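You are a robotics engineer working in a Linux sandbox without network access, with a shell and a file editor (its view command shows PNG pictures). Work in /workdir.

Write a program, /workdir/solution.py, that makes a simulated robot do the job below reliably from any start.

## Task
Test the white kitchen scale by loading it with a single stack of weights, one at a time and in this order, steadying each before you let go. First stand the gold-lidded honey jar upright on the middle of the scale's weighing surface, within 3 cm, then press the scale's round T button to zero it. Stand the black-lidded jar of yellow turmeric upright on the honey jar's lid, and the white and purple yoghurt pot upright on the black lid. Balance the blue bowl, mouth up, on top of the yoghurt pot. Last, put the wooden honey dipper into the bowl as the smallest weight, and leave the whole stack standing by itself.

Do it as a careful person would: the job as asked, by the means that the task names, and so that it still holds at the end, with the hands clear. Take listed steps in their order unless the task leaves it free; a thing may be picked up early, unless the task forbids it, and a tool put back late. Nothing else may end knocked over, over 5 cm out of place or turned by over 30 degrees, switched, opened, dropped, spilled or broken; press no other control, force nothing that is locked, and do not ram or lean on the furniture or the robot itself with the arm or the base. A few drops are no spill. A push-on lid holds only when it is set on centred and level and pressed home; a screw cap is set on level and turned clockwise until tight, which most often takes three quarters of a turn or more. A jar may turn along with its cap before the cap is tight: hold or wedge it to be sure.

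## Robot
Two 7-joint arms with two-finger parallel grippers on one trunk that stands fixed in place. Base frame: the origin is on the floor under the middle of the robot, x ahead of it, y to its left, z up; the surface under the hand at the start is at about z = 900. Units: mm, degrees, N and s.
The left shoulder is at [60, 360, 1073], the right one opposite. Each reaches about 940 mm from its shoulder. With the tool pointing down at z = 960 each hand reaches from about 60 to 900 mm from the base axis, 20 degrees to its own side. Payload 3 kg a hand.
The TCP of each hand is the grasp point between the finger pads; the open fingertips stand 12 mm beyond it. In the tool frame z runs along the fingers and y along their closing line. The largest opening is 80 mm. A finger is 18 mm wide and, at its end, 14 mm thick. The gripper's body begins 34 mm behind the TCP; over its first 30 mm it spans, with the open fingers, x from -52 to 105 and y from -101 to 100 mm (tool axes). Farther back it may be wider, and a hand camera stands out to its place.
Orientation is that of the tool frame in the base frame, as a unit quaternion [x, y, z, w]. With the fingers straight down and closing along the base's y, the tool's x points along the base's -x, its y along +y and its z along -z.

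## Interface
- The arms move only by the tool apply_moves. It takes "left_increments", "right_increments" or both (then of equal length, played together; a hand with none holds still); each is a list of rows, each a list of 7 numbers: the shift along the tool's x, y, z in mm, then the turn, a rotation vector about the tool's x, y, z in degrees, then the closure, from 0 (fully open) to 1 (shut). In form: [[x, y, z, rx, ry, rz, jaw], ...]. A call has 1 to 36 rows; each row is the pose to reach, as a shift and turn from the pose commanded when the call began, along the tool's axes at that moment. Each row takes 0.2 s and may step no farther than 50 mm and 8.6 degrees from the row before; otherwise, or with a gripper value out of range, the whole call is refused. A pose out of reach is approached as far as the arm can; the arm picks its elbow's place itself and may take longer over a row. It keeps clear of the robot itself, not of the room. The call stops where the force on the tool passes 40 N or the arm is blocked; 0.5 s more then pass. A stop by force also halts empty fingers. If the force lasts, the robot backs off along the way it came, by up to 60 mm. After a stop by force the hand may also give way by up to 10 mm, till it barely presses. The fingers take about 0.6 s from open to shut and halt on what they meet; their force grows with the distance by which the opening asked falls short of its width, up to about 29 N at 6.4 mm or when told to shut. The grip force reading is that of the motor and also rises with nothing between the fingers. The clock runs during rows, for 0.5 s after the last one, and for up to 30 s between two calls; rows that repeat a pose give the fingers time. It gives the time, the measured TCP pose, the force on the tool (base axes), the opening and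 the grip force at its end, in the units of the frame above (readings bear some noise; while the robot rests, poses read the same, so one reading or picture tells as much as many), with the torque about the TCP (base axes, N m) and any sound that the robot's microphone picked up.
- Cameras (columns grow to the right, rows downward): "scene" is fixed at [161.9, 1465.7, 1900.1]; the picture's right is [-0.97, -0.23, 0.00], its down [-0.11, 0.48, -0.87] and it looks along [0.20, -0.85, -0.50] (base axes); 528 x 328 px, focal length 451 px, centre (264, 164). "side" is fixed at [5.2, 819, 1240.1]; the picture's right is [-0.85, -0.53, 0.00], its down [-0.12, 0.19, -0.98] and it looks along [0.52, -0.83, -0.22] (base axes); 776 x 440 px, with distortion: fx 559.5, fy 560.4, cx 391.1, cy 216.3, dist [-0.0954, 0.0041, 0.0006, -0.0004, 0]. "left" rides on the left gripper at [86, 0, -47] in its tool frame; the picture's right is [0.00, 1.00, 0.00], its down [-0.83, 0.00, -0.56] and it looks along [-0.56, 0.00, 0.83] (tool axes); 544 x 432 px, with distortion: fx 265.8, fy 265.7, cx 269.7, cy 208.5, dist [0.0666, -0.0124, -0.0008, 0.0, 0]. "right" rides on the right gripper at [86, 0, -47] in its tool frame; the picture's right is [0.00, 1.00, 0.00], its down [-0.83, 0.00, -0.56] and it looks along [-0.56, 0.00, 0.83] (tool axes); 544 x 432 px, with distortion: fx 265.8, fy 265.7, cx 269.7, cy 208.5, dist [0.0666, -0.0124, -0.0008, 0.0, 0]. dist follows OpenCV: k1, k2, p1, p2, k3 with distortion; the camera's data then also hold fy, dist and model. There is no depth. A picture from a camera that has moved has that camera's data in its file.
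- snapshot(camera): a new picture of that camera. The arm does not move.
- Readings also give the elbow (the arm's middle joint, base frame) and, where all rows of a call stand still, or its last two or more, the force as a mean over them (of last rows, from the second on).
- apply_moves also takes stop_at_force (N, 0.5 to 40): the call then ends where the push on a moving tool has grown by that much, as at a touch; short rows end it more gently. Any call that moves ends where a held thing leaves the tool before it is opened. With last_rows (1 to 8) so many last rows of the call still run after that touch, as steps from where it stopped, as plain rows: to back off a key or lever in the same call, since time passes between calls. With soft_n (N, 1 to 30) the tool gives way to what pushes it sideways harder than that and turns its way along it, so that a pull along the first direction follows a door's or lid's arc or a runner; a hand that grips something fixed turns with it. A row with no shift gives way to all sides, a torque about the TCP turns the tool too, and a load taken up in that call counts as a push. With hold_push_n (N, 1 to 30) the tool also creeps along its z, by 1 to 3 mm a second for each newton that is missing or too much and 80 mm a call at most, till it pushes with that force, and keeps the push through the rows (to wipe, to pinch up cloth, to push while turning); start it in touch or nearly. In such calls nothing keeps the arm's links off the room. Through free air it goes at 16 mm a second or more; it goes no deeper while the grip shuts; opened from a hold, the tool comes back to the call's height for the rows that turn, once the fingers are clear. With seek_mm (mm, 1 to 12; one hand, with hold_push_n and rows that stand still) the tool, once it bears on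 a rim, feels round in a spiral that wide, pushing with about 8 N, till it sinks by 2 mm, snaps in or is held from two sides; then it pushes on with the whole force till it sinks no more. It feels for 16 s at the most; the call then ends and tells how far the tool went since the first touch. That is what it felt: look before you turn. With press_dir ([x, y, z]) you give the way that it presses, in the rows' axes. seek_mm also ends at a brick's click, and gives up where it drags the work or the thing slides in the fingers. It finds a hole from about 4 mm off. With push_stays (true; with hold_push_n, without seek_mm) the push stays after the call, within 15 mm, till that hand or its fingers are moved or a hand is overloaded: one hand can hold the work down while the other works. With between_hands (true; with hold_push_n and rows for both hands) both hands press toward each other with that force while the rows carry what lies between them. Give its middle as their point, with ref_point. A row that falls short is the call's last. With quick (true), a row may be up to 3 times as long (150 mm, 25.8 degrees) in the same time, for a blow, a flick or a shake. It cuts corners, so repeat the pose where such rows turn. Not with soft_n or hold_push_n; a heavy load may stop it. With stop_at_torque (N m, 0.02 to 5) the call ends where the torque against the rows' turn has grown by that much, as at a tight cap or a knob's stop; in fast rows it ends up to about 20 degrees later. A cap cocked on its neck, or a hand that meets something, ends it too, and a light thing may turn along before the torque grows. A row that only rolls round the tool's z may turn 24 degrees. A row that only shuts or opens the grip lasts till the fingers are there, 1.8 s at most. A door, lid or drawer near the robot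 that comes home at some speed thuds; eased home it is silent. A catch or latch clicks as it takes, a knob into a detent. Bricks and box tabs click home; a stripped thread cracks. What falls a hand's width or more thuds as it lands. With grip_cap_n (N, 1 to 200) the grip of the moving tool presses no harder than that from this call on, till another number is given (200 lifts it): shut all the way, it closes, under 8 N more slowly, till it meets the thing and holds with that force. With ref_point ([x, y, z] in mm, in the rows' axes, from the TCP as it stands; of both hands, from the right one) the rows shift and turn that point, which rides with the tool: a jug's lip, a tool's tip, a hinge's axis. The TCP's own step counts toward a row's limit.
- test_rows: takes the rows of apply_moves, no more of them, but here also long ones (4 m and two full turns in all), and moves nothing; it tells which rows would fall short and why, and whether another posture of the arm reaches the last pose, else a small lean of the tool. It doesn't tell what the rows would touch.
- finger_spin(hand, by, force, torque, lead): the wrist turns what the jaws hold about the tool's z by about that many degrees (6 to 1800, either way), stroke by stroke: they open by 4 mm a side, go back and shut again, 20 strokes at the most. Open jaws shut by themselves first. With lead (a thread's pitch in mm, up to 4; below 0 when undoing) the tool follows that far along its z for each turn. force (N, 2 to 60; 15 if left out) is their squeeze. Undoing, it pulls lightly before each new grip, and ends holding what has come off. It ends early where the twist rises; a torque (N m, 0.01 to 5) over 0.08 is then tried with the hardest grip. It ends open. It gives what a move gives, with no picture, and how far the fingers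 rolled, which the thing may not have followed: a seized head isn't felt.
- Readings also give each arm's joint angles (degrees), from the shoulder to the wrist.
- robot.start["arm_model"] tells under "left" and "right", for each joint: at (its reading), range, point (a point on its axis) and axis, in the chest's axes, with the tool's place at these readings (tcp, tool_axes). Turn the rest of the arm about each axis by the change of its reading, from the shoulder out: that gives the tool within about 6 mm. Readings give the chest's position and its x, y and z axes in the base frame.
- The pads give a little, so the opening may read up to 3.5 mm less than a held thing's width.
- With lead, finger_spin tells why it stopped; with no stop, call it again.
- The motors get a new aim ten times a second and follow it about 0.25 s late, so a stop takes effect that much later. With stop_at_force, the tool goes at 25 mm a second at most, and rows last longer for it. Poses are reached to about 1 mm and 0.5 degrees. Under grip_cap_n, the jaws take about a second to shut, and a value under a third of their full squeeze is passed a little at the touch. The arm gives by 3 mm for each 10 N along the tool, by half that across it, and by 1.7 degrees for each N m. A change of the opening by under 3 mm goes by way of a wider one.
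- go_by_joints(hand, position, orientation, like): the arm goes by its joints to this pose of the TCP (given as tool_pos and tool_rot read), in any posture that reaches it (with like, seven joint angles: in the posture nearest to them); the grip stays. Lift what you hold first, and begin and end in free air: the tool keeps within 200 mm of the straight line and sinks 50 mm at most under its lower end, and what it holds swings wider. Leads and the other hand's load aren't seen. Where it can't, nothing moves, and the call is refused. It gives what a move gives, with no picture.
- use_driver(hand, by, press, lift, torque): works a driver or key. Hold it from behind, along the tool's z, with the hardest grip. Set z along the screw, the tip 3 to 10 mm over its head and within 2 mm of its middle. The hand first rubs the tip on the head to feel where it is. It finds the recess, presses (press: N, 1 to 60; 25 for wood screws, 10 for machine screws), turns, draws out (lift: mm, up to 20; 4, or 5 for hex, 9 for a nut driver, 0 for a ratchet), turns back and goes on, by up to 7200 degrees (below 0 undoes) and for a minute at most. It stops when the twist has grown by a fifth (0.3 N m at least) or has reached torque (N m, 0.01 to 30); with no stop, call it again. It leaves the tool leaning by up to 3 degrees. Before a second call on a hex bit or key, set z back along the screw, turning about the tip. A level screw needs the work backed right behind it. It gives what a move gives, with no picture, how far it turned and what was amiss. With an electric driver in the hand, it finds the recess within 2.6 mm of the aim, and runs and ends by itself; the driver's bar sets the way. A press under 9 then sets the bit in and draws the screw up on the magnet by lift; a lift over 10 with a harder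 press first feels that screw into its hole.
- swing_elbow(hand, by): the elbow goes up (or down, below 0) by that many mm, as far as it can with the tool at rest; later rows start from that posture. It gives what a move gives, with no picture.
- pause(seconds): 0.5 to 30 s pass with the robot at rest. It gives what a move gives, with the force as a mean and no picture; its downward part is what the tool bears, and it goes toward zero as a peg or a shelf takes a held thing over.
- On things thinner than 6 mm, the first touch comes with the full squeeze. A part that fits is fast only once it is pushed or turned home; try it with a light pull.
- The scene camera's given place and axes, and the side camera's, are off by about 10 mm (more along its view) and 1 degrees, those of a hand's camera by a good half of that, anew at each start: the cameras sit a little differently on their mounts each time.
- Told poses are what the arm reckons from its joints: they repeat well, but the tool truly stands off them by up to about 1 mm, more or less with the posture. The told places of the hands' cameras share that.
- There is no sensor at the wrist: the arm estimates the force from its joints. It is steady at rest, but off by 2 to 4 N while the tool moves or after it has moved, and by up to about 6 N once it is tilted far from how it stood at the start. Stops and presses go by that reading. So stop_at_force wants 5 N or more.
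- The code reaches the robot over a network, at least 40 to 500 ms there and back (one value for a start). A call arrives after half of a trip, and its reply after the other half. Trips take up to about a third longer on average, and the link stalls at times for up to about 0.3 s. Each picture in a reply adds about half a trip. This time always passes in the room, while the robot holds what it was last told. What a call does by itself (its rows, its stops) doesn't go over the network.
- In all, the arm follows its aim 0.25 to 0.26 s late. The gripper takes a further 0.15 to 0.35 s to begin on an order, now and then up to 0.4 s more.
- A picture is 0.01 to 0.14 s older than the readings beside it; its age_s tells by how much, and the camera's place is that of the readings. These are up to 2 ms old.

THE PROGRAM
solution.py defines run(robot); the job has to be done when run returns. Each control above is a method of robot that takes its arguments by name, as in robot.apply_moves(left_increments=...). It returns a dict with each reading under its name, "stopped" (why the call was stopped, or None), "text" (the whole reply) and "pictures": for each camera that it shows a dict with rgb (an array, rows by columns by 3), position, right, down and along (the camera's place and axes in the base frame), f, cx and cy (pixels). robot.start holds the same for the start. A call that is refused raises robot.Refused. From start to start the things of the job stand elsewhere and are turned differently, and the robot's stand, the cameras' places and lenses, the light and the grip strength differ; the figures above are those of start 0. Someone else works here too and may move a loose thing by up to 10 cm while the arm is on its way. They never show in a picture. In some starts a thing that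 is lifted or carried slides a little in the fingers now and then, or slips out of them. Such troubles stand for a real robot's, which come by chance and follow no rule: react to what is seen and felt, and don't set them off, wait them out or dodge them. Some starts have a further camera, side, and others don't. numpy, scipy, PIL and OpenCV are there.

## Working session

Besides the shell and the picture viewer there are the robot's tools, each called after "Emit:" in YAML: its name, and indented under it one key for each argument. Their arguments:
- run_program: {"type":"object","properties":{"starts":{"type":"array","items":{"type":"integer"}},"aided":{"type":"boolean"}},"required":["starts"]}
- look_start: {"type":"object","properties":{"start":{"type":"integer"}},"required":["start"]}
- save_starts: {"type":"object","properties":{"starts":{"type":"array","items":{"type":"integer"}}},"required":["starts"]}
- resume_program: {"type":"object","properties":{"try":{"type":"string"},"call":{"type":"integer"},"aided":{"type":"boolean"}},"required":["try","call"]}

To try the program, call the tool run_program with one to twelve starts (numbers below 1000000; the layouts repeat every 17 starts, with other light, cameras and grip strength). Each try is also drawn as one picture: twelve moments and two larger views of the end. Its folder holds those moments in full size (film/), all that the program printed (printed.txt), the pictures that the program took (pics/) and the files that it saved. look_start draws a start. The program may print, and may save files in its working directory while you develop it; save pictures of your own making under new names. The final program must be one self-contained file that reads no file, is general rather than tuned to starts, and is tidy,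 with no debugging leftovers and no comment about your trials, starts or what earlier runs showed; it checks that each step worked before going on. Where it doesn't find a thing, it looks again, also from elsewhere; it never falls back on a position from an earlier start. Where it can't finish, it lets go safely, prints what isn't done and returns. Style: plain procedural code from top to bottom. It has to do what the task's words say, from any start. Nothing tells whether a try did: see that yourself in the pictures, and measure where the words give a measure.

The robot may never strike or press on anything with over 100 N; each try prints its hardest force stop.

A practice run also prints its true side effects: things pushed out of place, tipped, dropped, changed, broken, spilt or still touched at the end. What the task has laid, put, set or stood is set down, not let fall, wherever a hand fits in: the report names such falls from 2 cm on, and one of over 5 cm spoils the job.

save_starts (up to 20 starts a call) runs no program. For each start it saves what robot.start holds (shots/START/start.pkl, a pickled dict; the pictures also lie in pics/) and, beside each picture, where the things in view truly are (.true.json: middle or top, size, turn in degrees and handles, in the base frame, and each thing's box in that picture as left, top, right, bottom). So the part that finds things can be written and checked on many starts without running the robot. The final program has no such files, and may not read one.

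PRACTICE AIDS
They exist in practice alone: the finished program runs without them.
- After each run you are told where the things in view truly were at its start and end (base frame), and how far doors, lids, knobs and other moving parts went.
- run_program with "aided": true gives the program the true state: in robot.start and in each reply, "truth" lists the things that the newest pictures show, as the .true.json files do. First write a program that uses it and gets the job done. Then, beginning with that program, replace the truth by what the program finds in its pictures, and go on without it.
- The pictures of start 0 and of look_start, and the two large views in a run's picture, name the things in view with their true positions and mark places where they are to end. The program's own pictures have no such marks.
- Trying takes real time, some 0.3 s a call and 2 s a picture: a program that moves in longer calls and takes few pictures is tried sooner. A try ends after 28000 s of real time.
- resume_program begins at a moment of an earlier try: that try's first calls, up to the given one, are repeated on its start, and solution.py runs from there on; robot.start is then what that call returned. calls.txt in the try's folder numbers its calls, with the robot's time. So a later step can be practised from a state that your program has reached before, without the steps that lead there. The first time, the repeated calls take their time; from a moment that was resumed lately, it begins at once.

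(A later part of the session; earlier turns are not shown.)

Emit:
run_program:
  starts: [315,323,324,325,326,327,328,329,330,331,332,333]

```text
start 315: the program ran to its end; ended at 297 s after 183 calls; force stops 0; side effects: none; picture: runs/036_start315/film.png
truly, at the start (base frame, mm): honey jar middle [449.0, -399.0, 948.0], turned -63.0 degrees; kitchen scale pan top [538.0, 0.0, 918.0], turned -90.0 degrees; kitchen scale tare button middle [434.0, -55.0, 919.0], slid to -0.0 (shut 0.0, open 2.0); turmeric jar middle [524.0, 264.0, 943.0], turned -113.0 degrees; lid middle [449.0, -399.0, 992.0], turned -62.0 degrees; yoghurt pot middle [368.0, 388.0, 934.0], turned -104.0 degrees; black jar lid middle [524.0, 264.0, 982.0], turned -113.0 degrees; cereal bowl middle [600.0, -233.0, 934.0], turned -90.0 degrees; honey dipper middle [877.0, -148.0, 908.0], turned -132.0 degrees; cooktop plus key middle [628.0, 426.0, 958.0], slid to -0.0 (shut 0.0, open 2.0); kitchen scale middle [520.0, 0.0, 909.0], turned -90.0 degrees; cooktop minus key middle [628.0, 477.0, 958.0], slid to -0.0 (shut 0.0, open 2.0); wooden spoon middle [730.0, 315.0, 908.0], turned 2.0 degrees; tea strainer middle [615.0, -500.0, 924.0], turned 82.0 degrees
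truly, at the end (base frame, mm): honey jar middle [539.0, -1.0, 966.0], turned -62.0 degrees; kitchen scale pan top [538.0, 0.0, 918.0], turned -90.0 degrees; kitchen scale tare button middle [434.0, -55.0, 919.0], slid to -0.0 (shut 0.0, open 2.0); turmeric jar middle [538.0, -1.0, 1060.0], turned -112.0 degrees; lid middle [539.0, -1.0, 1010.0], turned -62.0 degrees; yoghurt pot middle [536.0, 0.0, 1141.0], turned -104.0 degrees; black jar lid middle [538.0, -1.0, 1099.0], turned -112.0 degrees; cereal bowl middle [535.0, 3.0, 1208.0], turned -87.0 degrees; honey dipper middle [535.0, 3.0, 1204.0], turned -144.0 degrees; cooktop plus key middle [628.0, 426.0, 958.0], slid to -0.0 (shut 0.0, open 2.0); cooktop minus key middle [628.0, 477.0, 958.0], slid to -0.0 (shut 0.0, open 2.0)
truly, parts that move: kitchen scale tare button slides from 0 (shut) to 2 (open) mm: -0 at the start, -0 to 1.5 on the way, -0 at the end; cooktop plus key slides from 0 (shut) to 2 (open) mm: -0 at the start, -0 to -0 on the way, -0 at the end; cooktop minus key slides from 0 (shut) to 2 (open) mm: -0 at the start, -0 to -0 on the way, -0 at the end; top drawer unit drawer slides from 0 (shut) to 475 (open) mm: 0 at the start, 0 to 0 on the way, 0 at the end; tea cupboard drawer slides from 0 (shut) to 475 (open) mm: 0 at the start, 0 to 0 on the way, 0 at the end; second drawer unit drawer slides from 0 (shut) to 475 (open) mm: 0 at the start, 0 to 0 on the way, 0 at the end; cooktop power key slides from 0 (shut) to 2 (open) mm: -0 at the start, -0 to -0 on the way, -0 at the end; pan cupboard drawer slides from 0 (shut) to 475 (open) mm: 0 at the start, 0 to 0 on the way, 0 at the end
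the honey jar stands 0.9 mm off centre
the turmeric jar stands 1.0 mm off centre
the yoghurt pot stands 1.2 mm off centre
the bowl stands 3.6 mm off centre
done: the scale was zeroed and the whole stack stands

start 323: the program ran to its end; ended at 271 s after 166 calls; force stops 0; side effects: none; picture: runs/036_start323/film.png
truly, at the start (base frame, mm): honey jar middle [367.0, -266.0, 948.0], turned 114.0 degrees; kitchen scale pan top [438.0, 0.0, 918.0], turned -90.0 degrees; kitchen scale tare button middle [334.0, -55.0, 919.0], slid to -0.0 (shut 0.0, open 2.0); turmeric jar middle [578.0, 158.0, 943.0], turned -170.0 degrees; lid middle [367.0, -266.0, 992.0], turned 114.0 degrees; yoghurt pot middle [336.0, 325.0, 934.0], turned -123.0 degrees; black jar lid middle [578.0, 158.0, 982.0], turned -170.0 degrees; cereal bowl middle [500.0, -233.0, 934.0], turned -90.0 degrees; honey dipper middle [777.0, -148.0, 908.0], turned -132.0 degrees; cooktop plus key middle [528.0, 426.0, 958.0], slid to -0.0 (shut 0.0, open 2.0); wooden spoon middle [630.0, 315.0, 908.0], turned 2.0 degrees; cooktop minus key middle [528.0, 477.0, 958.0], slid to -0.0 (shut 0.0, open 2.0); glass mug middle [648.0, -500.0, 961.0], turned -125.0 degrees; tea strainer middle [515.0, -500.0, 924.0], turned 82.0 degrees; kitchen scale middle [420.0, 0.0, 909.0], turned -90.0 degrees; dried flower middle [694.0, 104.0, 921.0], turned -90.0 degrees
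truly, at the end (base frame, mm): honey jar middle [440.0, 0.0, 966.0], turned 114.0 degrees; kitchen scale pan top [438.0, 0.0, 918.0], turned -90.0 degrees; kitchen scale tare button middle [334.0, -55.0, 919.0], slid to -0.0 (shut 0.0, open 2.0); turmeric jar middle [438.0, 0.0, 1060.0], turned -170.0 degrees; lid middle [440.0, 0.0, 1010.0], turned 114.0 degrees; yoghurt pot middle [436.0, 1.0, 1141.0], turned -123.0 degrees; black jar lid middle [438.0, 0.0, 1099.0], turned -170.0 degrees; cereal bowl middle [441.0, 4.0, 1208.0], turned -86.0 degrees; honey dipper middle [448.0, 10.0, 1206.0], turned -138.0 degrees; cooktop plus key middle [528.0, 426.0, 958.0], slid to -0.0 (shut 0.0, open 2.0); cooktop minus key middle [528.0, 477.0, 958.0], slid to -0.0 (shut 0.0, open 2.0); tea strainer middle [515.0, -500.0, 924.0], turned 82.0 degrees
truly, parts that move: kitchen scale tare button slides from 0 (shut) to 2 (open) mm: -0 at the start, -0 to 1.5 on the way, -0 at the end; cooktop plus key slides from 0 (shut) to 2 (open) mm: -0 at the start, -0 to -0 on the way, -0 at the end; cooktop minus key slides from 0 (shut) to 2 (open) mm: -0 at the start, -0 to -0 on the way, -0 at the end; cooktop power key slides from 0 (shut) to 2 (open) mm: -0 at the start, -0 to -0 on the way, -0 at the end; top drawer unit drawer slides from 0 (shut) to 475 (open) mm: 0 at the start, 0 to 0 on the way, 0 at the end; second drawer unit drawer slides from 0 (shut) to 475 (open) mm: 0 at the start, 0 to 0 on the way, 0 at the end
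the honey jar stands 1.9 mm off centre
the turmeric jar stands 1.7 mm off centre
the yoghurt pot stands 1.7 mm off centre
the bowl stands 2.4 mm off centre
done: the scale was zeroed and the whole stack stands

start 324: the program ran to its end; ended at 326 s after 183 calls; force stops 0; side effects: none; picture: runs/036_start324/film.png
truly, at the start (base frame, mm): honey jar middle [337.0, -388.0, 948.0], turned 175.0 degrees; kitchen scale pan top [488.0, 50.0, 918.0], turned -90.0 degrees; kitchen scale tare button middle [384.0, -5.0, 919.0], slid to -0.0 (shut 0.0, open 2.0); turmeric jar middle [617.0, 196.0, 943.0], turned -144.0 degrees; lid middle [337.0, -388.0, 992.0], turned 175.0 degrees; yoghurt pot middle [369.0, 286.0, 934.0], turned -123.0 degrees; black jar lid middle [617.0, 196.0, 982.0], turned -144.0 degrees; cereal bowl middle [550.0, -183.0, 934.0], turned -90.0 degrees; honey dipper middle [827.0, -98.0, 908.0], turned -132.0 degrees; cooktop plus key middle [578.0, 476.0, 958.0], slid to -0.0 (shut 0.0, open 2.0); tea strainer middle [565.0, -450.0, 924.0], turned 82.0 degrees; kitchen scale middle [470.0, 50.0, 909.0], turned -90.0 degrees; glass mug middle [698.0, -450.0, 961.0], turned -125.0 degrees; wooden spoon middle [680.0, 365.0, 908.0], turned 2.0 degrees; dried flower middle [744.0, 154.0, 921.0], turned -90.0 degrees; cooktop minus key middle [578.0, 527.0, 958.0], slid to -0.0 (shut 0.0, open 2.0)
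truly, at the end (base frame, mm): honey jar middle [488.0, 49.0, 966.0], turned 176.0 degrees; kitchen scale pan top [488.0, 50.0, 918.0], turned -90.0 degrees; kitchen scale tare button middle [384.0, -5.0, 919.0], slid to -0.0 (shut 0.0, open 2.0); turmeric jar middle [489.0, 48.0, 1060.0], turned -145.0 degrees; lid middle [488.0, 49.0, 1010.0], turned 176.0 degrees; yoghurt pot middle [487.0, 47.0, 1141.0], turned -123.0 degrees; black jar lid middle [489.0, 48.0, 1099.0], turned -145.0 degrees; cereal bowl middle [487.0, 46.0, 1208.0], turned -89.0 degrees; honey dipper middle [487.0, 45.0, 1204.0], turned -136.0 degrees; cooktop plus key middle [578.0, 476.0, 958.0], slid to -0.0 (shut 0.0, open 2.0); cooktop minus key middle [578.0, 527.0, 958.0], slid to -0.0 (shut 0.0, open 2.0); tea strainer middle [565.0, -450.0, 924.0], turned 82.0 degrees; teaspoon middle [350.0, -600.0, 907.0], turned -90.0 degrees
truly, parts that move: kitchen scale tare button slides from 0 (shut) to 2 (open) mm: -0 at the start, -0 to 1.6 on the way, -0 at the end; cooktop plus key slides from 0 (shut) to 2 (open) mm: -0 at the start, -0 to -0 on the way, -0 at the end; cooktop minus key slides from 0 (shut) to 2 (open) mm: -0 at the start, -0 to -0 on the way, -0 at the end; top drawer unit drawer slides from 0 (shut) to 475 (open) mm: 0 at the start, 0 to 0 on the way, 0 at the end; tea cupboard drawer slides from 0 (shut) to 475 (open) mm: 0 at the start, 0 to 0 on the way, 0 at the end; second drawer unit drawer slides from 0 (shut) to 475 (open) mm: 0 at the start, 0 to 0 on the way, 0 at the end
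the honey jar stands 1.5 mm off centre
the turmeric jar stands 1.4 mm off centre
the yoghurt pot stands 1.7 mm off centre
the bowl stands 0.9 mm off centre
done: the scale was zeroed and the whole stack stands

start 325: the program ran to its end; ended at 304 s after 188 calls; force stops 0; side effects: none; picture: runs/036_start325/film.png
truly, at the start (base frame, mm): honey jar middle [411.0, -211.0, 948.0], turned 170.0 degrees; kitchen scale pan top [488.0, 50.0, 918.0], turned -90.0 degrees; kitchen scale tare button middle [384.0, -5.0, 919.0], slid to -0.0 (shut 0.0, open 2.0); turmeric jar middle [626.0, 269.0, 943.0], turned -174.0 degrees; lid middle [411.0, -211.0, 992.0], turned 170.0 degrees; yoghurt pot middle [340.0, 385.0, 934.0], turned 117.0 degrees; black jar lid middle [626.0, 269.0, 982.0], turned -174.0 degrees; cereal bowl middle [550.0, -183.0, 934.0], turned -90.0 degrees; honey dipper middle [827.0, -98.0, 908.0], turned -132.0 degrees; kitchen scale middle [470.0, 50.0, 909.0], turned -90.0 degrees; glass mug middle [790.0, 38.0, 969.0], turned -90.0 degrees; tea strainer middle [565.0, -450.0, 924.0], turned 82.0 degrees; glass mug middle [698.0, -450.0, 961.0], turned -125.0 degrees; cooktop plus key middle [578.0, 476.0, 958.0], slid to -0.0 (shut 0.0, open 2.0); dried flower middle [744.0, 154.0, 921.0], turned -90.0 degrees; white plate middle [790.0, 48.0, 910.0], turned -90.0 degrees
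truly, at the end (base frame, mm): honey jar middle [488.0, 49.0, 966.0], turned 170.0 degrees; kitchen scale pan top [488.0, 50.0, 918.0], turned -90.0 degrees; kitchen scale tare button middle [384.0, -5.0, 919.0], slid to -0.0 (shut 0.0, open 2.0); turmeric jar middle [488.0, 49.0, 1060.0], turned -175.0 degrees; lid middle [488.0, 49.0, 1010.0], turned 170.0 degrees; yoghurt pot middle [489.0, 48.0, 1141.0], turned 116.0 degrees; black jar lid middle [488.0, 49.0, 1099.0], turned -175.0 degrees; cereal bowl middle [487.0, 50.0, 1208.0], turned -87.0 degrees; honey dipper middle [487.0, 49.0, 1205.0], turned -136.0 degrees; cooktop plus key middle [578.0, 476.0, 958.0], slid to -0.0 (shut 0.0, open 2.0); cooktop minus key middle [578.0, 527.0, 958.0], slid to -0.0 (shut 0.0, open 2.0); tea strainer middle [565.0, -450.0, 924.0], turned 82.0 degrees; teaspoon middle [350.0, -600.0, 907.0], turned -90.0 degrees
truly, parts that move: kitchen scale tare button slides from 0 (shut) to 2 (open) mm: -0 at the start, -0 to 1.4 on the way, -0 at the end; cooktop plus key slides from 0 (shut) to 2 (open) mm: -0 at the start, -0 to -0 on the way, -0 at the end; cooktop minus key slides from 0 (shut) to 2 (open) mm: -0 at the start, -0 to -0 on the way, -0 at the end; top drawer unit drawer slides from 0 (shut) to 475 (open) mm: 0 at the start, 0 to 0 on the way, 0 at the end; second drawer unit drawer slides from 0 (shut) to 475 (open) mm: 0 at the start, 0 to 0 on the way, 0 at the end; cooktop power key slides from 0 (shut) to 2 (open) mm: -0 at the start, -0 to -0 on the way, -0 at the end; pan cupboard drawer slides from 0 (shut) to 475 (open) mm: 0 at the start, 0 to 0 on the way, 0 at the end; tea cupboard drawer slides from 0 (shut) to 475 (open) mm: 0 at the start, 0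 to 0 on the way, 0 at the end
the honey jar stands 1.0 mm off centre
the turmeric jar stands 0.7 mm off centre
the yoghurt pot stands 2.7 mm off centre
the bowl stands 2.9 mm off centre
done: the scale was zeroed and the whole stack stands

start 326: the program ran to its end; ended at 312 s after 194 calls; force stops 0; side effects: none; picture: runs/036_start326/film.png
truly, at the start (base frame, mm): honey jar middle [427.0, -384.0, 948.0], turned 83.0 degrees; kitchen scale pan top [538.0, 0.0, 918.0], turned -90.0 degrees; kitchen scale tare button middle [434.0, -55.0, 919.0], slid to -0.0 (shut 0.0, open 2.0); turmeric jar middle [410.0, 169.0, 943.0], turned 168.0 degrees; lid middle [427.0, -384.0, 992.0], turned 83.0 degrees; yoghurt pot middle [384.0, 411.0, 934.0], turned -31.0 degrees; black jar lid middle [410.0, 169.0, 982.0], turned 168.0 degrees; cereal bowl middle [600.0, -233.0, 934.0], turned -90.0 degrees; honey dipper middle [877.0, -148.0, 908.0], turned -132.0 degrees; cooktop plus key middle [628.0, 426.0, 958.0], slid to -0.0 (shut 0.0, open 2.0); tea strainer middle [615.0, -500.0, 924.0], turned 82.0 degrees; kitchen scale middle [520.0, 0.0, 909.0], turned -90.0 degrees; cooktop minus key middle [628.0, 477.0, 958.0], slid to -0.0 (shut 0.0, open 2.0); wooden spoon middle [730.0, 315.0, 908.0], turned 2.0 degrees
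truly, at the end (base frame, mm): honey jar middle [538.0, 0.0, 966.0], turned 81.0 degrees; kitchen scale pan top [538.0, 0.0, 918.0], turned -90.0 degrees; kitchen scale tare button middle [434.0, -55.0, 919.0], slid to -0.0 (shut 0.0, open 2.0); turmeric jar middle [538.0, 4.0, 1060.0], turned 168.0 degrees; lid middle [538.0, 0.0, 1010.0], turned 81.0 degrees; yoghurt pot middle [536.0, 4.0, 1141.0], turned -31.0 degrees; black jar lid middle [538.0, 5.0, 1099.0], turned 168.0 degrees; cereal bowl middle [536.0, 5.0, 1208.0], turned -87.0 degrees; honey dipper middle [536.0, 6.0, 1204.0], turned -144.0 degrees; cooktop plus key middle [628.0, 426.0, 958.0], slid to -0.0 (shut 0.0, open 2.0); cooktop minus key middle [628.0, 477.0, 958.0], slid to -0.0 (shut 0.0, open 2.0)
truly, parts that move: kitchen scale tare button slides from 0 (shut) to 2 (open) mm: -0 at the start, -0 to 1.5 on the way, -0 at the end; cooktop plus key slides from 0 (shut) to 2 (open) mm: -0 at the start, -0 to -0 on the way, -0 at the end; cooktop minus key slides from 0 (shut) to 2 (open) mm: -0 at the start, -0 to -0 on the way, -0 at the end; top drawer unit drawer slides from 0 (shut) to 475 (open) mm: 0 at the start, 0 to 0 on the way, 0 at the end; second drawer unit drawer slides from 0 (shut) to 475 (open) mm: 0 at the start, 0 to 0 on the way, 0 at the end; pan cupboard drawer slides from 0 (shut) to 475 (open) mm: 0 at the start, 0 to 0 on the way, 0 at the end; cooktop power key slides from 0 (shut) to 2 (open) mm: -0 at the start, -0 to -0 on the way, -0 at the end
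the honey jar stands 1.2 mm off centre
the turmeric jar stands 1.8 mm off centre
the yoghurt pot stands 1.4 mm off centre
no grip on the bowl; looking again
the bowl stands 2.9 mm off centre
done: the scale was zeroed and the whole stack stands

start 327: the program ran to its end; ended at 313 s after 166 calls; force stops 0; side effects: none; picture: runs/036_start327/film.png
truly, at the start (base frame, mm): honey jar middle [358.0, -303.0, 948.0], turned 46.0 degrees; kitchen scale pan top [438.0, 50.0, 918.0], turned -90.0 degrees; kitchen scale tare button middle [334.0, -5.0, 919.0], slid to -0.0 (shut 0.0, open 2.0); turmeric jar middle [422.0, 375.0, 943.0], turned 151.0 degrees; lid middle [358.0, -303.0, 992.0], turned 46.0 degrees; yoghurt pot middle [301.0, 230.0, 934.0], turned 116.0 degrees; black jar lid middle [422.0, 375.0, 982.0], turned 151.0 degrees; cereal bowl middle [500.0, -183.0, 934.0], turned -90.0 degrees; honey dipper middle [777.0, -98.0, 908.0], turned -132.0 degrees; wooden spoon middle [630.0, 365.0, 908.0], turned 2.0 degrees; cooktop plus key middle [528.0, 476.0, 958.0], slid to -0.0 (shut 0.0, open 2.0); cooktop minus key middle [528.0, 527.0, 958.0], slid to -0.0 (shut 0.0, open 2.0); dried flower middle [694.0, 154.0, 921.0], turned -90.0 degrees; dried flower middle [744.0, 175.0, 922.0], turned -90.0 degrees; glass mug middle [740.0, 38.0, 969.0], turned -90.0 degrees; kitchen scale middle [420.0, 50.0, 909.0], turned -90.0 degrees
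truly, at the end (base frame, mm): honey jar middle [439.0, 49.0, 966.0], turned 47.0 degrees; kitchen scale pan top [438.0, 50.0, 918.0], turned -90.0 degrees; kitchen scale tare button middle [334.0, -5.0, 919.0], slid to -0.0 (shut 0.0, open 2.0); turmeric jar middle [439.0, 49.0, 1060.0], turned 151.0 degrees; lid middle [439.0, 49.0, 1010.0], turned 47.0 degrees; yoghurt pot middle [440.0, 50.0, 1141.0], turned 116.0 degrees; black jar lid middle [439.0, 49.0, 1099.0], turned 151.0 degrees; cereal bowl middle [436.0, 52.0, 1208.0], turned -89.0 degrees; honey dipper middle [438.0, 53.0, 1204.0], turned -132.0 degrees; tea strainer middle [515.0, -450.0, 924.0], turned 82.0 degrees; teaspoon middle [300.0, -600.0, 907.0], turned -90.0 degrees
truly, parts that move: kitchen scale tare button slides from 0 (shut) to 2 (open) mm: -0 at the start, -0 to 1.5 on the way, -0 at the end; cooktop plus key slides from 0 (shut) to 2 (open) mm: -0 at the start, -0 to -0 on the way, -0 at the end; cooktop minus key slides from 0 (shut) to 2 (open) mm: -0 at the start, -0 to -0 on the way, -0 at the end
the honey jar stands 0.9 mm off centre
the turmeric jar stands 0.6 mm off centre
the yoghurt pot stands 2.0 mm off centre
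the bowl stands 2.2 mm off centre
done: the scale was zeroed and the whole stack stands

start 328: the program ran to its end; ended at 369 s after 215 calls; force stops 0; side effects: none; picture: runs/036_start328/film.png
truly, at the start (base frame, mm): honey jar middle [410.0, -222.0, 948.0], turned -114.0 degrees; kitchen scale pan top [538.0, 0.0, 918.0], turned -90.0 degrees; kitchen scale tare button middle [434.0, -55.0, 919.0], slid to -0.0 (shut 0.0, open 2.0); turmeric jar middle [471.0, 378.0, 943.0], turned 134.0 degrees; lid middle [410.0, -222.0, 992.0], turned -114.0 degrees; yoghurt pot middle [329.0, 402.0, 934.0], turned 9.0 degrees; black jar lid middle [471.0, 378.0, 982.0], turned 134.0 degrees; cereal bowl middle [600.0, -233.0, 934.0], turned -90.0 degrees; honey dipper middle [877.0, -148.0, 908.0], turned -132.0 degrees; cooktop plus key middle [628.0, 426.0, 958.0], slid to -0.0 (shut 0.0, open 2.0); cooktop minus key middle [628.0, 477.0, 958.0], slid to -0.0 (shut 0.0, open 2.0); wooden spoon middle [730.0, 315.0, 908.0], turned 2.0 degrees; steel saucepan middle [780.0, 607.0, 1020.0], turned 106.0 degrees; kitchen scale middle [520.0, 0.0, 909.0], turned -90.0 degrees; induction cooktop middle [765.0, 520.0, 929.0], turned -90.0 degrees; dried flower middle [794.0, 104.0, 921.0], turned -90.0 degrees
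truly, at the end (base frame, mm): honey jar middle [539.0, 1.0, 966.0], turned -114.0 degrees; kitchen scale pan top [538.0, 0.0, 918.0], turned -90.0 degrees; kitchen scale tare button middle [434.0, -55.0, 919.0], slid to -0.0 (shut 0.0, open 2.0); turmeric jar middle [539.0, 0.0, 1060.0], turned 131.0 degrees; lid middle [539.0, 1.0, 1010.0], turned -114.0 degrees; yoghurt pot middle [540.0, 1.0, 1141.0], turned 9.0 degrees; black jar lid middle [539.0, 0.0, 1099.0], turned 131.0 degrees; cereal bowl middle [538.0, 5.0, 1208.0], turned -88.0 degrees; honey dipper middle [539.0, 5.0, 1204.0], turned -144.0 degrees; cooktop plus key middle [628.0, 426.0, 958.0], slid to -0.0 (shut 0.0, open 2.0); cooktop minus key middle [628.0, 477.0, 958.0], slid to -0.0 (shut 0.0, open 2.0)
truly, parts that move: kitchen scale tare button slides from 0 (shut) to 2 (open) mm: -0 at the start, -0 to 1.6 on the way, -0 at the end; cooktop plus key slides from 0 (shut) to 2 (open) mm: -0 at the start, -0 to -0 on the way, -0 at the end; cooktop minus key slides from 0 (shut) to 2 (open) mm: -0 at the start, -0 to -0 on the way, -0 at the end; top drawer unit drawer slides from 0 (shut) to 475 (open) mm: 0 at the start, 0 to 0 on the way, 0 at the end; second drawer unit drawer slides from 0 (shut) to 475 (open) mm: 0 at the start, 0 to 0 on the way, 0 at the end; pan cupboard drawer slides from 0 (shut) to 475 (open) mm: 0 at the start, 0 to 0 on the way, 0 at the end; cooktop power key slides from 0 (shut) to 2 (open) mm: -0 at the start, -0 to -0 on the way, -0 at the end; tea cupboard drawer slides from 0 (shut) to 475 (open) mm: 0 at the start, 0 to 0 on the way, 0 at the end
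the honey jar stands 1.3 mm off centre
the turmeric jar slipped out of the fingers
the turmeric jar stands 0.4 mm off centre
no grip on the yoghurt pot; looking again
the yoghurt pot stands 2.4 mm off centre
the bowl stands 2.6 mm off centre
done: the scale was zeroed and the whole stack stands

start 329: the program ran to its end; ended at 275 s after 178 calls; force stops 0; side effects: none; picture: runs/036_start329/film.png
truly, at the start (base frame, mm): honey jar middle [283.0, -137.0, 948.0], turned -85.0 degrees; kitchen scale pan top [438.0, 0.0, 918.0], turned -90.0 degrees; kitchen scale tare button middle [334.0, -55.0, 919.0], slid to -0.0 (shut 0.0, open 2.0); turmeric jar middle [369.0, 322.0, 943.0], turned 141.0 degrees; lid middle [283.0, -137.0, 992.0], turned -85.0 degrees; yoghurt pot middle [348.0, 194.0, 934.0], turned 40.0 degrees; black jar lid middle [369.0, 322.0, 982.0], turned 141.0 degrees; cereal bowl middle [500.0, -233.0, 934.0], turned -90.0 degrees; honey dipper middle [777.0, -148.0, 908.0], turned -132.0 degrees; wooden spoon middle [630.0, 315.0, 908.0], turned 2.0 degrees; cooktop plus key middle [528.0, 426.0, 958.0], slid to -0.0 (shut 0.0, open 2.0); dried flower middle [694.0, 104.0, 921.0], turned -90.0 degrees; dried flower middle [743.0, 125.0, 922.0], turned -90.0 degrees; glass mug middle [740.0, -12.0, 969.0], turned -90.0 degrees; cooktop minus key middle [528.0, 477.0, 958.0], slid to -0.0 (shut 0.0, open 2.0); kitchen scale middle [420.0, 0.0, 909.0], turned -90.0 degrees
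truly, at the end (base frame, mm): honey jar middle [438.0, 0.0, 966.0], turned -84.0 degrees; kitchen scale pan top [438.0, 0.0, 918.0], turned -90.0 degrees; kitchen scale tare button middle [334.0, -55.0, 919.0], slid to -0.0 (shut 0.0, open 2.0); turmeric jar middle [440.0, 0.0, 1060.0], turned 141.0 degrees; lid middle [438.0, 0.0, 1010.0], turned -84.0 degrees; yoghurt pot middle [441.0, -1.0, 1141.0], turned 40.0 degrees; black jar lid middle [440.0, 0.0, 1099.0], turned 141.0 degrees; cereal bowl middle [441.0, 1.0, 1208.0], turned -88.0 degrees; honey dipper middle [443.0, 2.0, 1205.0], turned -137.0 degrees; cooktop plus key middle [528.0, 426.0, 958.0], slid to -0.0 (shut 0.0, open 2.0); cooktop minus key middle [528.0, 477.0, 958.0], slid to -0.0 (shut 0.0, open 2.0); tea strainer middle [515.0, -500.0, 924.0], turned 82.0 degrees
truly, parts that move: kitchen scale tare button slides from 0 (shut) to 2 (open) mm: -0 at the start, -0 to 1.5 on the way, -0 at the end; cooktop plus key slides from 0 (shut) to 2 (open) mm: -0 at the start, -0 to -0 on the way, -0 at the end; cooktop minus key slides from 0 (shut) to 2 (open) mm: -0 at the start, -0 to -0 on the way, -0 at the end; cooktop power key slides from 0 (shut) to 2 (open) mm: -0 at the start, -0 to -0 on the way, -0 at the end; top drawer unit drawer slides from 0 (shut) to 475 (open) mm: 0 at the start, 0 to 0 on the way, 0 at the end; second drawer unit drawer slides from 0 (shut) to 475 (open) mm: 0 at the start, 0 to 0 on the way, 0 at the end; pan cupboard drawer slides from 0 (shut) to 475 (open) mm: 0 at the start, 0 to 0 on the way, 0 at the end; tea cupboard drawer slides from 0 (shut) to 475 (open) mm: 0 at the start, 0 to 0 on the way, 0 at the end
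the honey jar stands 0.7 mm off centre
the turmeric jar stands 0.7 mm off centre
the yoghurt pot stands 3.7 mm off centre
no grip on the bowl; looking again
the bowl stands 2.7 mm off centre
done: the scale was zeroed and the whole stack stands

start 330: the program ran to its end; ended at 306 s after 193 calls; force stops 0; side effects: none; picture: runs/036_start330/film.png
truly, at the start (base frame, mm): honey jar middle [333.0, -185.0, 948.0], turned -109.0 degrees; kitchen scale pan top [488.0, 100.0, 918.0], turned -90.0 degrees; kitchen scale tare button middle [384.0, 45.0, 919.0], slid to -0.0 (shut 0.0, open 2.0); turmeric jar middle [427.0, 460.0, 943.0], turned -43.0 degrees; lid middle [333.0, -185.0, 992.0], turned -109.0 degrees; yoghurt pot middle [376.0, 250.0, 934.0], turned 84.0 degrees; black jar lid middle [427.0, 460.0, 982.0], turned -43.0 degrees; cereal bowl middle [550.0, -133.0, 934.0], turned -90.0 degrees; honey dipper middle [827.0, -48.0, 908.0], turned -132.0 degrees; cooktop plus key middle [578.0, 526.0, 958.0], slid to -0.0 (shut 0.0, open 2.0); wooden spoon middle [680.0, 415.0, 908.0], turned 2.0 degrees; cooktop minus key middle [578.0, 577.0, 958.0], slid to -0.0 (shut 0.0, open 2.0); kitchen scale middle [470.0, 100.0, 909.0], turned -90.0 degrees; tea strainer middle [565.0, -400.0, 924.0], turned 82.0 degrees; dried flower middle [744.0, 204.0, 921.0], turned -90.0 degrees; glass mug middle [790.0, 88.0, 969.0], turned -90.0 degrees
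truly, at the end (base frame, mm): honey jar middle [488.0, 98.0, 966.0], turned -108.0 degrees; kitchen scale pan top [488.0, 100.0, 918.0], turned -90.0 degrees; kitchen scale tare button middle [384.0, 45.0, 919.0], slid to -0.0 (shut 0.0, open 2.0); turmeric jar middle [488.0, 101.0, 1060.0], turned -43.0 degrees; lid middle [488.0, 98.0, 1010.0], turned -108.0 degrees; yoghurt pot middle [489.0, 101.0, 1141.0], turned 129.0 degrees; black jar lid middle [488.0, 101.0, 1099.0], turned -43.0 degrees; cereal bowl middle [485.0, 100.0, 1208.0], turned -88.0 degrees; honey dipper middle [485.0, 101.0, 1204.0], turned -132.0 degrees; cooktop plus key middle [578.0, 526.0, 958.0], slid to -0.0 (shut 0.0, open 2.0); teaspoon middle [350.0, -550.0, 907.0], turned -90.0 degrees; tea strainer middle [565.0, -400.0, 924.0], turned 82.0 degrees; cooktop minus key middle [578.0, 577.0, 958.0], slid to -0.0 (shut 0.0, open 2.0)
truly, parts that move: kitchen scale tare button slides from 0 (shut) to 2 (open) mm: -0 at the start, -0 to 1.5 on the way, -0 at the end; cooktop plus key slides from 0 (shut) to 2 (open) mm: -0 at the start, -0 to -0 on the way, -0 at the end; cooktop minus key slides from 0 (shut) to 2 (open) mm: -0 at the start, -0 to -0 on the way, -0 at the end; top drawer unit drawer slides from 0 (shut) to 475 (open) mm: 0 at the start, 0 to 0 on the way, 0 at the end; tea cupboard drawer slides from 0 (shut) to 475 (open) mm: 0 at the start, 0 to 0 on the way, 0 at the end; second drawer unit drawer slides from 0 (shut) to 475 (open) mm: 0 at the start, 0 to 0 on the way, 0 at the end; cooktop power key slides from 0 (shut) to 2 (open) mm: -0 at the start, -0 to -0 on the way, -0 at the end
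the honey jar stands 0.6 mm off centre
the turmeric jar stands 0.5 mm off centre
no grip on the yoghurt pot; looking again
the yoghurt pot stands 2.1 mm off centre
the bowl stands 2.7 mm off centre
done: the scale was zeroed and the whole stack stands

start 331: the program ran to its end; ended at 326 s after 183 calls; force stops 0; side effects: none; picture: runs/036_start331/film.png
truly, at the start (base frame, mm): honey jar middle [430.0, -290.0, 948.0], turned 22.0 degrees; kitchen scale pan top [538.0, 0.0, 918.0], turned -90.0 degrees; kitchen scale tare button middle [434.0, -55.0, 919.0], slid to -0.0 (shut 0.0, open 2.0); turmeric jar middle [472.0, 311.0, 943.0], turned -69.0 degrees; lid middle [430.0, -290.0, 992.0], turned 22.0 degrees; yoghurt pot middle [376.0, 416.0, 934.0], turned -178.0 degrees; black jar lid middle [472.0, 311.0, 982.0], turned -69.0 degrees; cereal bowl middle [600.0, -233.0, 934.0], turned -90.0 degrees; honey dipper middle [877.0, -148.0, 908.0], turned -132.0 degrees; cooktop plus key middle [628.0, 426.0, 958.0], slid to -0.0 (shut 0.0, open 2.0); cooktop minus key middle [628.0, 477.0, 958.0], slid to -0.0 (shut 0.0, open 2.0); wooden spoon middle [730.0, 315.0, 908.0], turned 2.0 degrees; kitchen scale middle [520.0, 0.0, 909.0], turned -90.0 degrees; tea strainer middle [615.0, -500.0, 924.0], turned 82.0 degrees; dried flower middle [794.0, 104.0, 921.0], turned -90.0 degrees; steel saucepan middle [780.0, 607.0, 1020.0], turned 106.0 degrees
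truly, at the end (base frame, mm): honey jar middle [539.0, -1.0, 966.0], turned 22.0 degrees; kitchen scale pan top [538.0, 0.0, 918.0], turned -90.0 degrees; kitchen scale tare button middle [434.0, -55.0, 919.0], slid to -0.0 (shut 0.0, open 2.0); turmeric jar middle [538.0, 1.0, 1060.0], turned -69.0 degrees; lid middle [539.0, -1.0, 1010.0], turned 22.0 degrees; yoghurt pot middle [537.0, 2.0, 1141.0], turned -179.0 degrees; black jar lid middle [538.0, 1.0, 1099.0], turned -69.0 degrees; cereal bowl middle [538.0, 5.0, 1208.0], turned -88.0 degrees; honey dipper middle [538.0, 5.0, 1204.0], turned -143.0 degrees; cooktop plus key middle [628.0, 426.0, 958.0], slid to -0.0 (shut 0.0, open 2.0); cooktop minus key middle [628.0, 477.0, 958.0], slid to -0.0 (shut 0.0, open 2.0)
truly, parts that move: kitchen scale tare button slides from 0 (shut) to 2 (open) mm: -0 at the start, -0 to 1.5 on the way, -0 at the end; cooktop plus key slides from 0 (shut) to 2 (open) mm: -0 at the start, -0 to -0 on the way, -0 at the end; cooktop minus key slides from 0 (shut) to 2 (open) mm: -0 at the start, -0 to -0 on the way, -0 at the end; top drawer unit drawer slides from 0 (shut) to 475 (open) mm: 0 at the start, 0 to 0 on the way, 0 at the end; tea cupboard drawer slides from 0 (shut) to 475 (open) mm: 0 at the start, 0 to 0 on the way, 0 at the end; second drawer unit drawer slides from 0 (shut) to 475 (open) mm: 0 at the start, 0 to 0 on the way, 0 at the end; cooktop power key slides from 0 (shut) to 2 (open) mm: -0 at the start, -0 to -0 on the way, -0 at the end; pan cupboard drawer slides from 0 (shut) to 475 (open) mm: 0 at the start, 0 to 0 on the way, 0 at the end
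the honey jar stands 0.9 mm off centre
the turmeric jar stands 1.1 mm off centre
the yoghurt pot stands 1.6 mm off centre
the bowl stands 3.5 mm off centre
done: the scale was zeroed and the whole stack stands

start 332: the program ran to its end; ended at 363 s after 215 calls; force stops 0; side effects: none; picture: runs/036_start332/film.png
truly, at the start (base frame, mm): honey jar middle [449.0, -399.0, 948.0], turned -63.0 degrees; kitchen scale pan top [538.0, 0.0, 918.0], turned -90.0 degrees; kitchen scale tare button middle [434.0, -55.0, 919.0], slid to -0.0 (shut 0.0, open 2.0); turmeric jar middle [524.0, 264.0, 943.0], turned -113.0 degrees; lid middle [449.0, -399.0, 992.0], turned -62.0 degrees; yoghurt pot middle [368.0, 388.0, 934.0], turned -104.0 degrees; black jar lid middle [524.0, 264.0, 982.0], turned -113.0 degrees; cereal bowl middle [600.0, -233.0, 934.0], turned -90.0 degrees; honey dipper middle [877.0, -148.0, 908.0], turned -132.0 degrees; cooktop plus key middle [628.0, 426.0, 958.0], slid to -0.0 (shut 0.0, open 2.0); wooden spoon middle [730.0, 315.0, 908.0], turned 2.0 degrees; cooktop minus key middle [628.0, 477.0, 958.0], slid to -0.0 (shut 0.0, open 2.0); dried flower middle [794.0, 104.0, 921.0], turned -90.0 degrees; kitchen scale middle [520.0, 0.0, 909.0], turned -90.0 degrees; dried flower middle [843.0, 125.0, 922.0], turned -90.0 degrees; glass mug middle [840.0, -12.0, 969.0], turned -90.0 degrees
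truly, at the end (base frame, mm): honey jar middle [539.0, -1.0, 966.0], turned -62.0 degrees; kitchen scale pan top [538.0, 0.0, 918.0], turned -90.0 degrees; kitchen scale tare button middle [434.0, -55.0, 919.0], slid to -0.0 (shut 0.0, open 2.0); turmeric jar middle [539.0, 0.0, 1060.0], turned -111.0 degrees; lid middle [539.0, -1.0, 1010.0], turned -62.0 degrees; yoghurt pot middle [537.0, 1.0, 1141.0], turned -105.0 degrees; black jar lid middle [539.0, 0.0, 1099.0], turned -111.0 degrees; cereal bowl middle [539.0, 2.0, 1208.0], turned -88.0 degrees; honey dipper middle [541.0, 5.0, 1205.0], turned -145.0 degrees
truly, parts that move: kitchen scale tare button slides from 0 (shut) to 2 (open) mm: -0 at the start, -0 to 1.6 on the way, -0 at the end; cooktop plus key slides from 0 (shut) to 2 (open) mm: -0 at the start, -0 to -0 on the way, -0 at the end; cooktop minus key slides from 0 (shut) to 2 (open) mm: -0 at the start, -0 to -0 on the way, -0 at the end; top drawer unit drawer slides from 0 (shut) to 475 (open) mm: 0 at the start, 0 to 0 on the way, 0 at the end; tea cupboard drawer slides from 0 (shut) to 475 (open) mm: 0 at the start, 0 to 0 on the way, 0 at the end; second drawer unit drawer slides from 0 (shut) to 475 (open) mm: 0 at the start, 0 to 0 on the way, 0 at the end; pan cupboard drawer slides from 0 (shut) to 475 (open) mm: 0 at the start, 0 to 0 on the way, 0 at the end
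the honey jar stands 0.6 mm off centre
the turmeric jar slipped out of the fingers
the turmeric jar stands 1.2 mm off centre
no grip on the yoghurt pot; looking again
the yoghurt pot stands 0.8 mm off centre
the bowl stands 2.9 mm off centre
done: the scale was zeroed and the whole stack stands

start 333: the program ran to its end; ended at 312 s after 186 calls; force stops 0; side effects: none; picture: runs/036_start333/film.png
truly, at the start (base frame, mm): honey jar middle [308.0, -227.0, 948.0], turned -142.0 degrees; kitchen scale pan top [488.0, 50.0, 918.0], turned -90.0 degrees; kitchen scale tare button middle [384.0, -5.0, 919.0], slid to -0.0 (shut 0.0, open 2.0); turmeric jar middle [563.0, 286.0, 943.0], turned 92.0 degrees; lid middle [308.0, -227.0, 992.0], turned -142.0 degrees; yoghurt pot middle [362.0, 303.0, 934.0], turned 35.0 degrees; black jar lid middle [563.0, 286.0, 982.0], turned 92.0 degrees; cereal bowl middle [550.0, -183.0, 934.0], turned -90.0 degrees; honey dipper middle [827.0, -98.0, 908.0], turned -132.0 degrees; kitchen scale middle [470.0, 50.0, 909.0], turned -90.0 degrees; glass mug middle [698.0, -450.0, 961.0], turned -125.0 degrees; tea strainer middle [565.0, -450.0, 924.0], turned 82.0 degrees; lid middle [920.0, -440.0, 1085.0], turned -100.0 degrees
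truly, at the end (base frame, mm): honey jar middle [489.0, 50.0, 966.0], turned -142.0 degrees; kitchen scale pan top [488.0, 50.0, 918.0], turned -90.0 degrees; kitchen scale tare button middle [384.0, -5.0, 919.0], slid to -0.0 (shut 0.0, open 2.0); turmeric jar middle [490.0, 50.0, 1060.0], turned 92.0 degrees; lid middle [489.0, 50.0, 1010.0], turned -142.0 degrees; yoghurt pot middle [491.0, 50.0, 1141.0], turned 35.0 degrees; black jar lid middle [490.0, 50.0, 1099.0], turned 92.0 degrees; cereal bowl middle [489.0, 54.0, 1208.0], turned -87.0 degrees; honey dipper middle [492.0, 58.0, 1205.0], turned -135.0 degrees; cooktop plus key middle [578.0, 476.0, 958.0], slid to -0.0 (shut 0.0, open 2.0); cooktop minus key middle [578.0, 527.0, 958.0], slid to -0.0 (shut 0.0, open 2.0); tea strainer middle [565.0, -450.0, 924.0], turned 82.0 degrees; teaspoon middle [350.0, -600.0, 907.0], turned -90.0 degrees
truly, parts that move: kitchen scale tare button slides from 0 (shut) to 2 (open) mm: -0 at the start, -0 to 1.6 on the way, -0 at the end; cooktop plus key slides from 0 (shut) to 2 (open) mm: -0 at the start, -0 to -0 on the way, -0 at the end; cooktop minus key slides from 0 (shut) to 2 (open) mm: -0 at the start, -0 to -0 on the way, -0 at the end; top drawer unit drawer slides from 0 (shut) to 475 (open) mm: 0 at the start, 0 to 0 on the way, 0 at the end; tea cupboard drawer slides from 0 (shut) to 475 (open) mm: 0 at the start, 0 to 0 on the way, 0 at the end; second drawer unit drawer slides from 0 (shut) to 475 (open) mm: 0 at the start, 0 to 0 on the way, 0 at the end
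the honey jar stands 1.3 mm off centre
the turmeric jar stands 1.5 mm off centre
the yoghurt pot stands 2.1 mm off centre
the bowl stands 3.9 mm off centre
done: the scale was zeroed and the whole stack stands
```

```bash
cd /workdir; cmp dev/main.py solution.py && echo same; wc -l solution.py; ls runs | tail -30
```

```text
same
1006 solution.py
032_start311
032_start312
032_start313
032_start314
033_start306
033_start308
033_start309
034_start306
035_start120
035_start309
035_start315
035_start316
035_start317
035_start318
035_start319
035_start320
035_start321
035_start322
036_start315
036_start323
036_start324
036_start325
036_start326
036_start327
036_start328
036_start329
036_start330
036_start331
036_start332
036_start333
```

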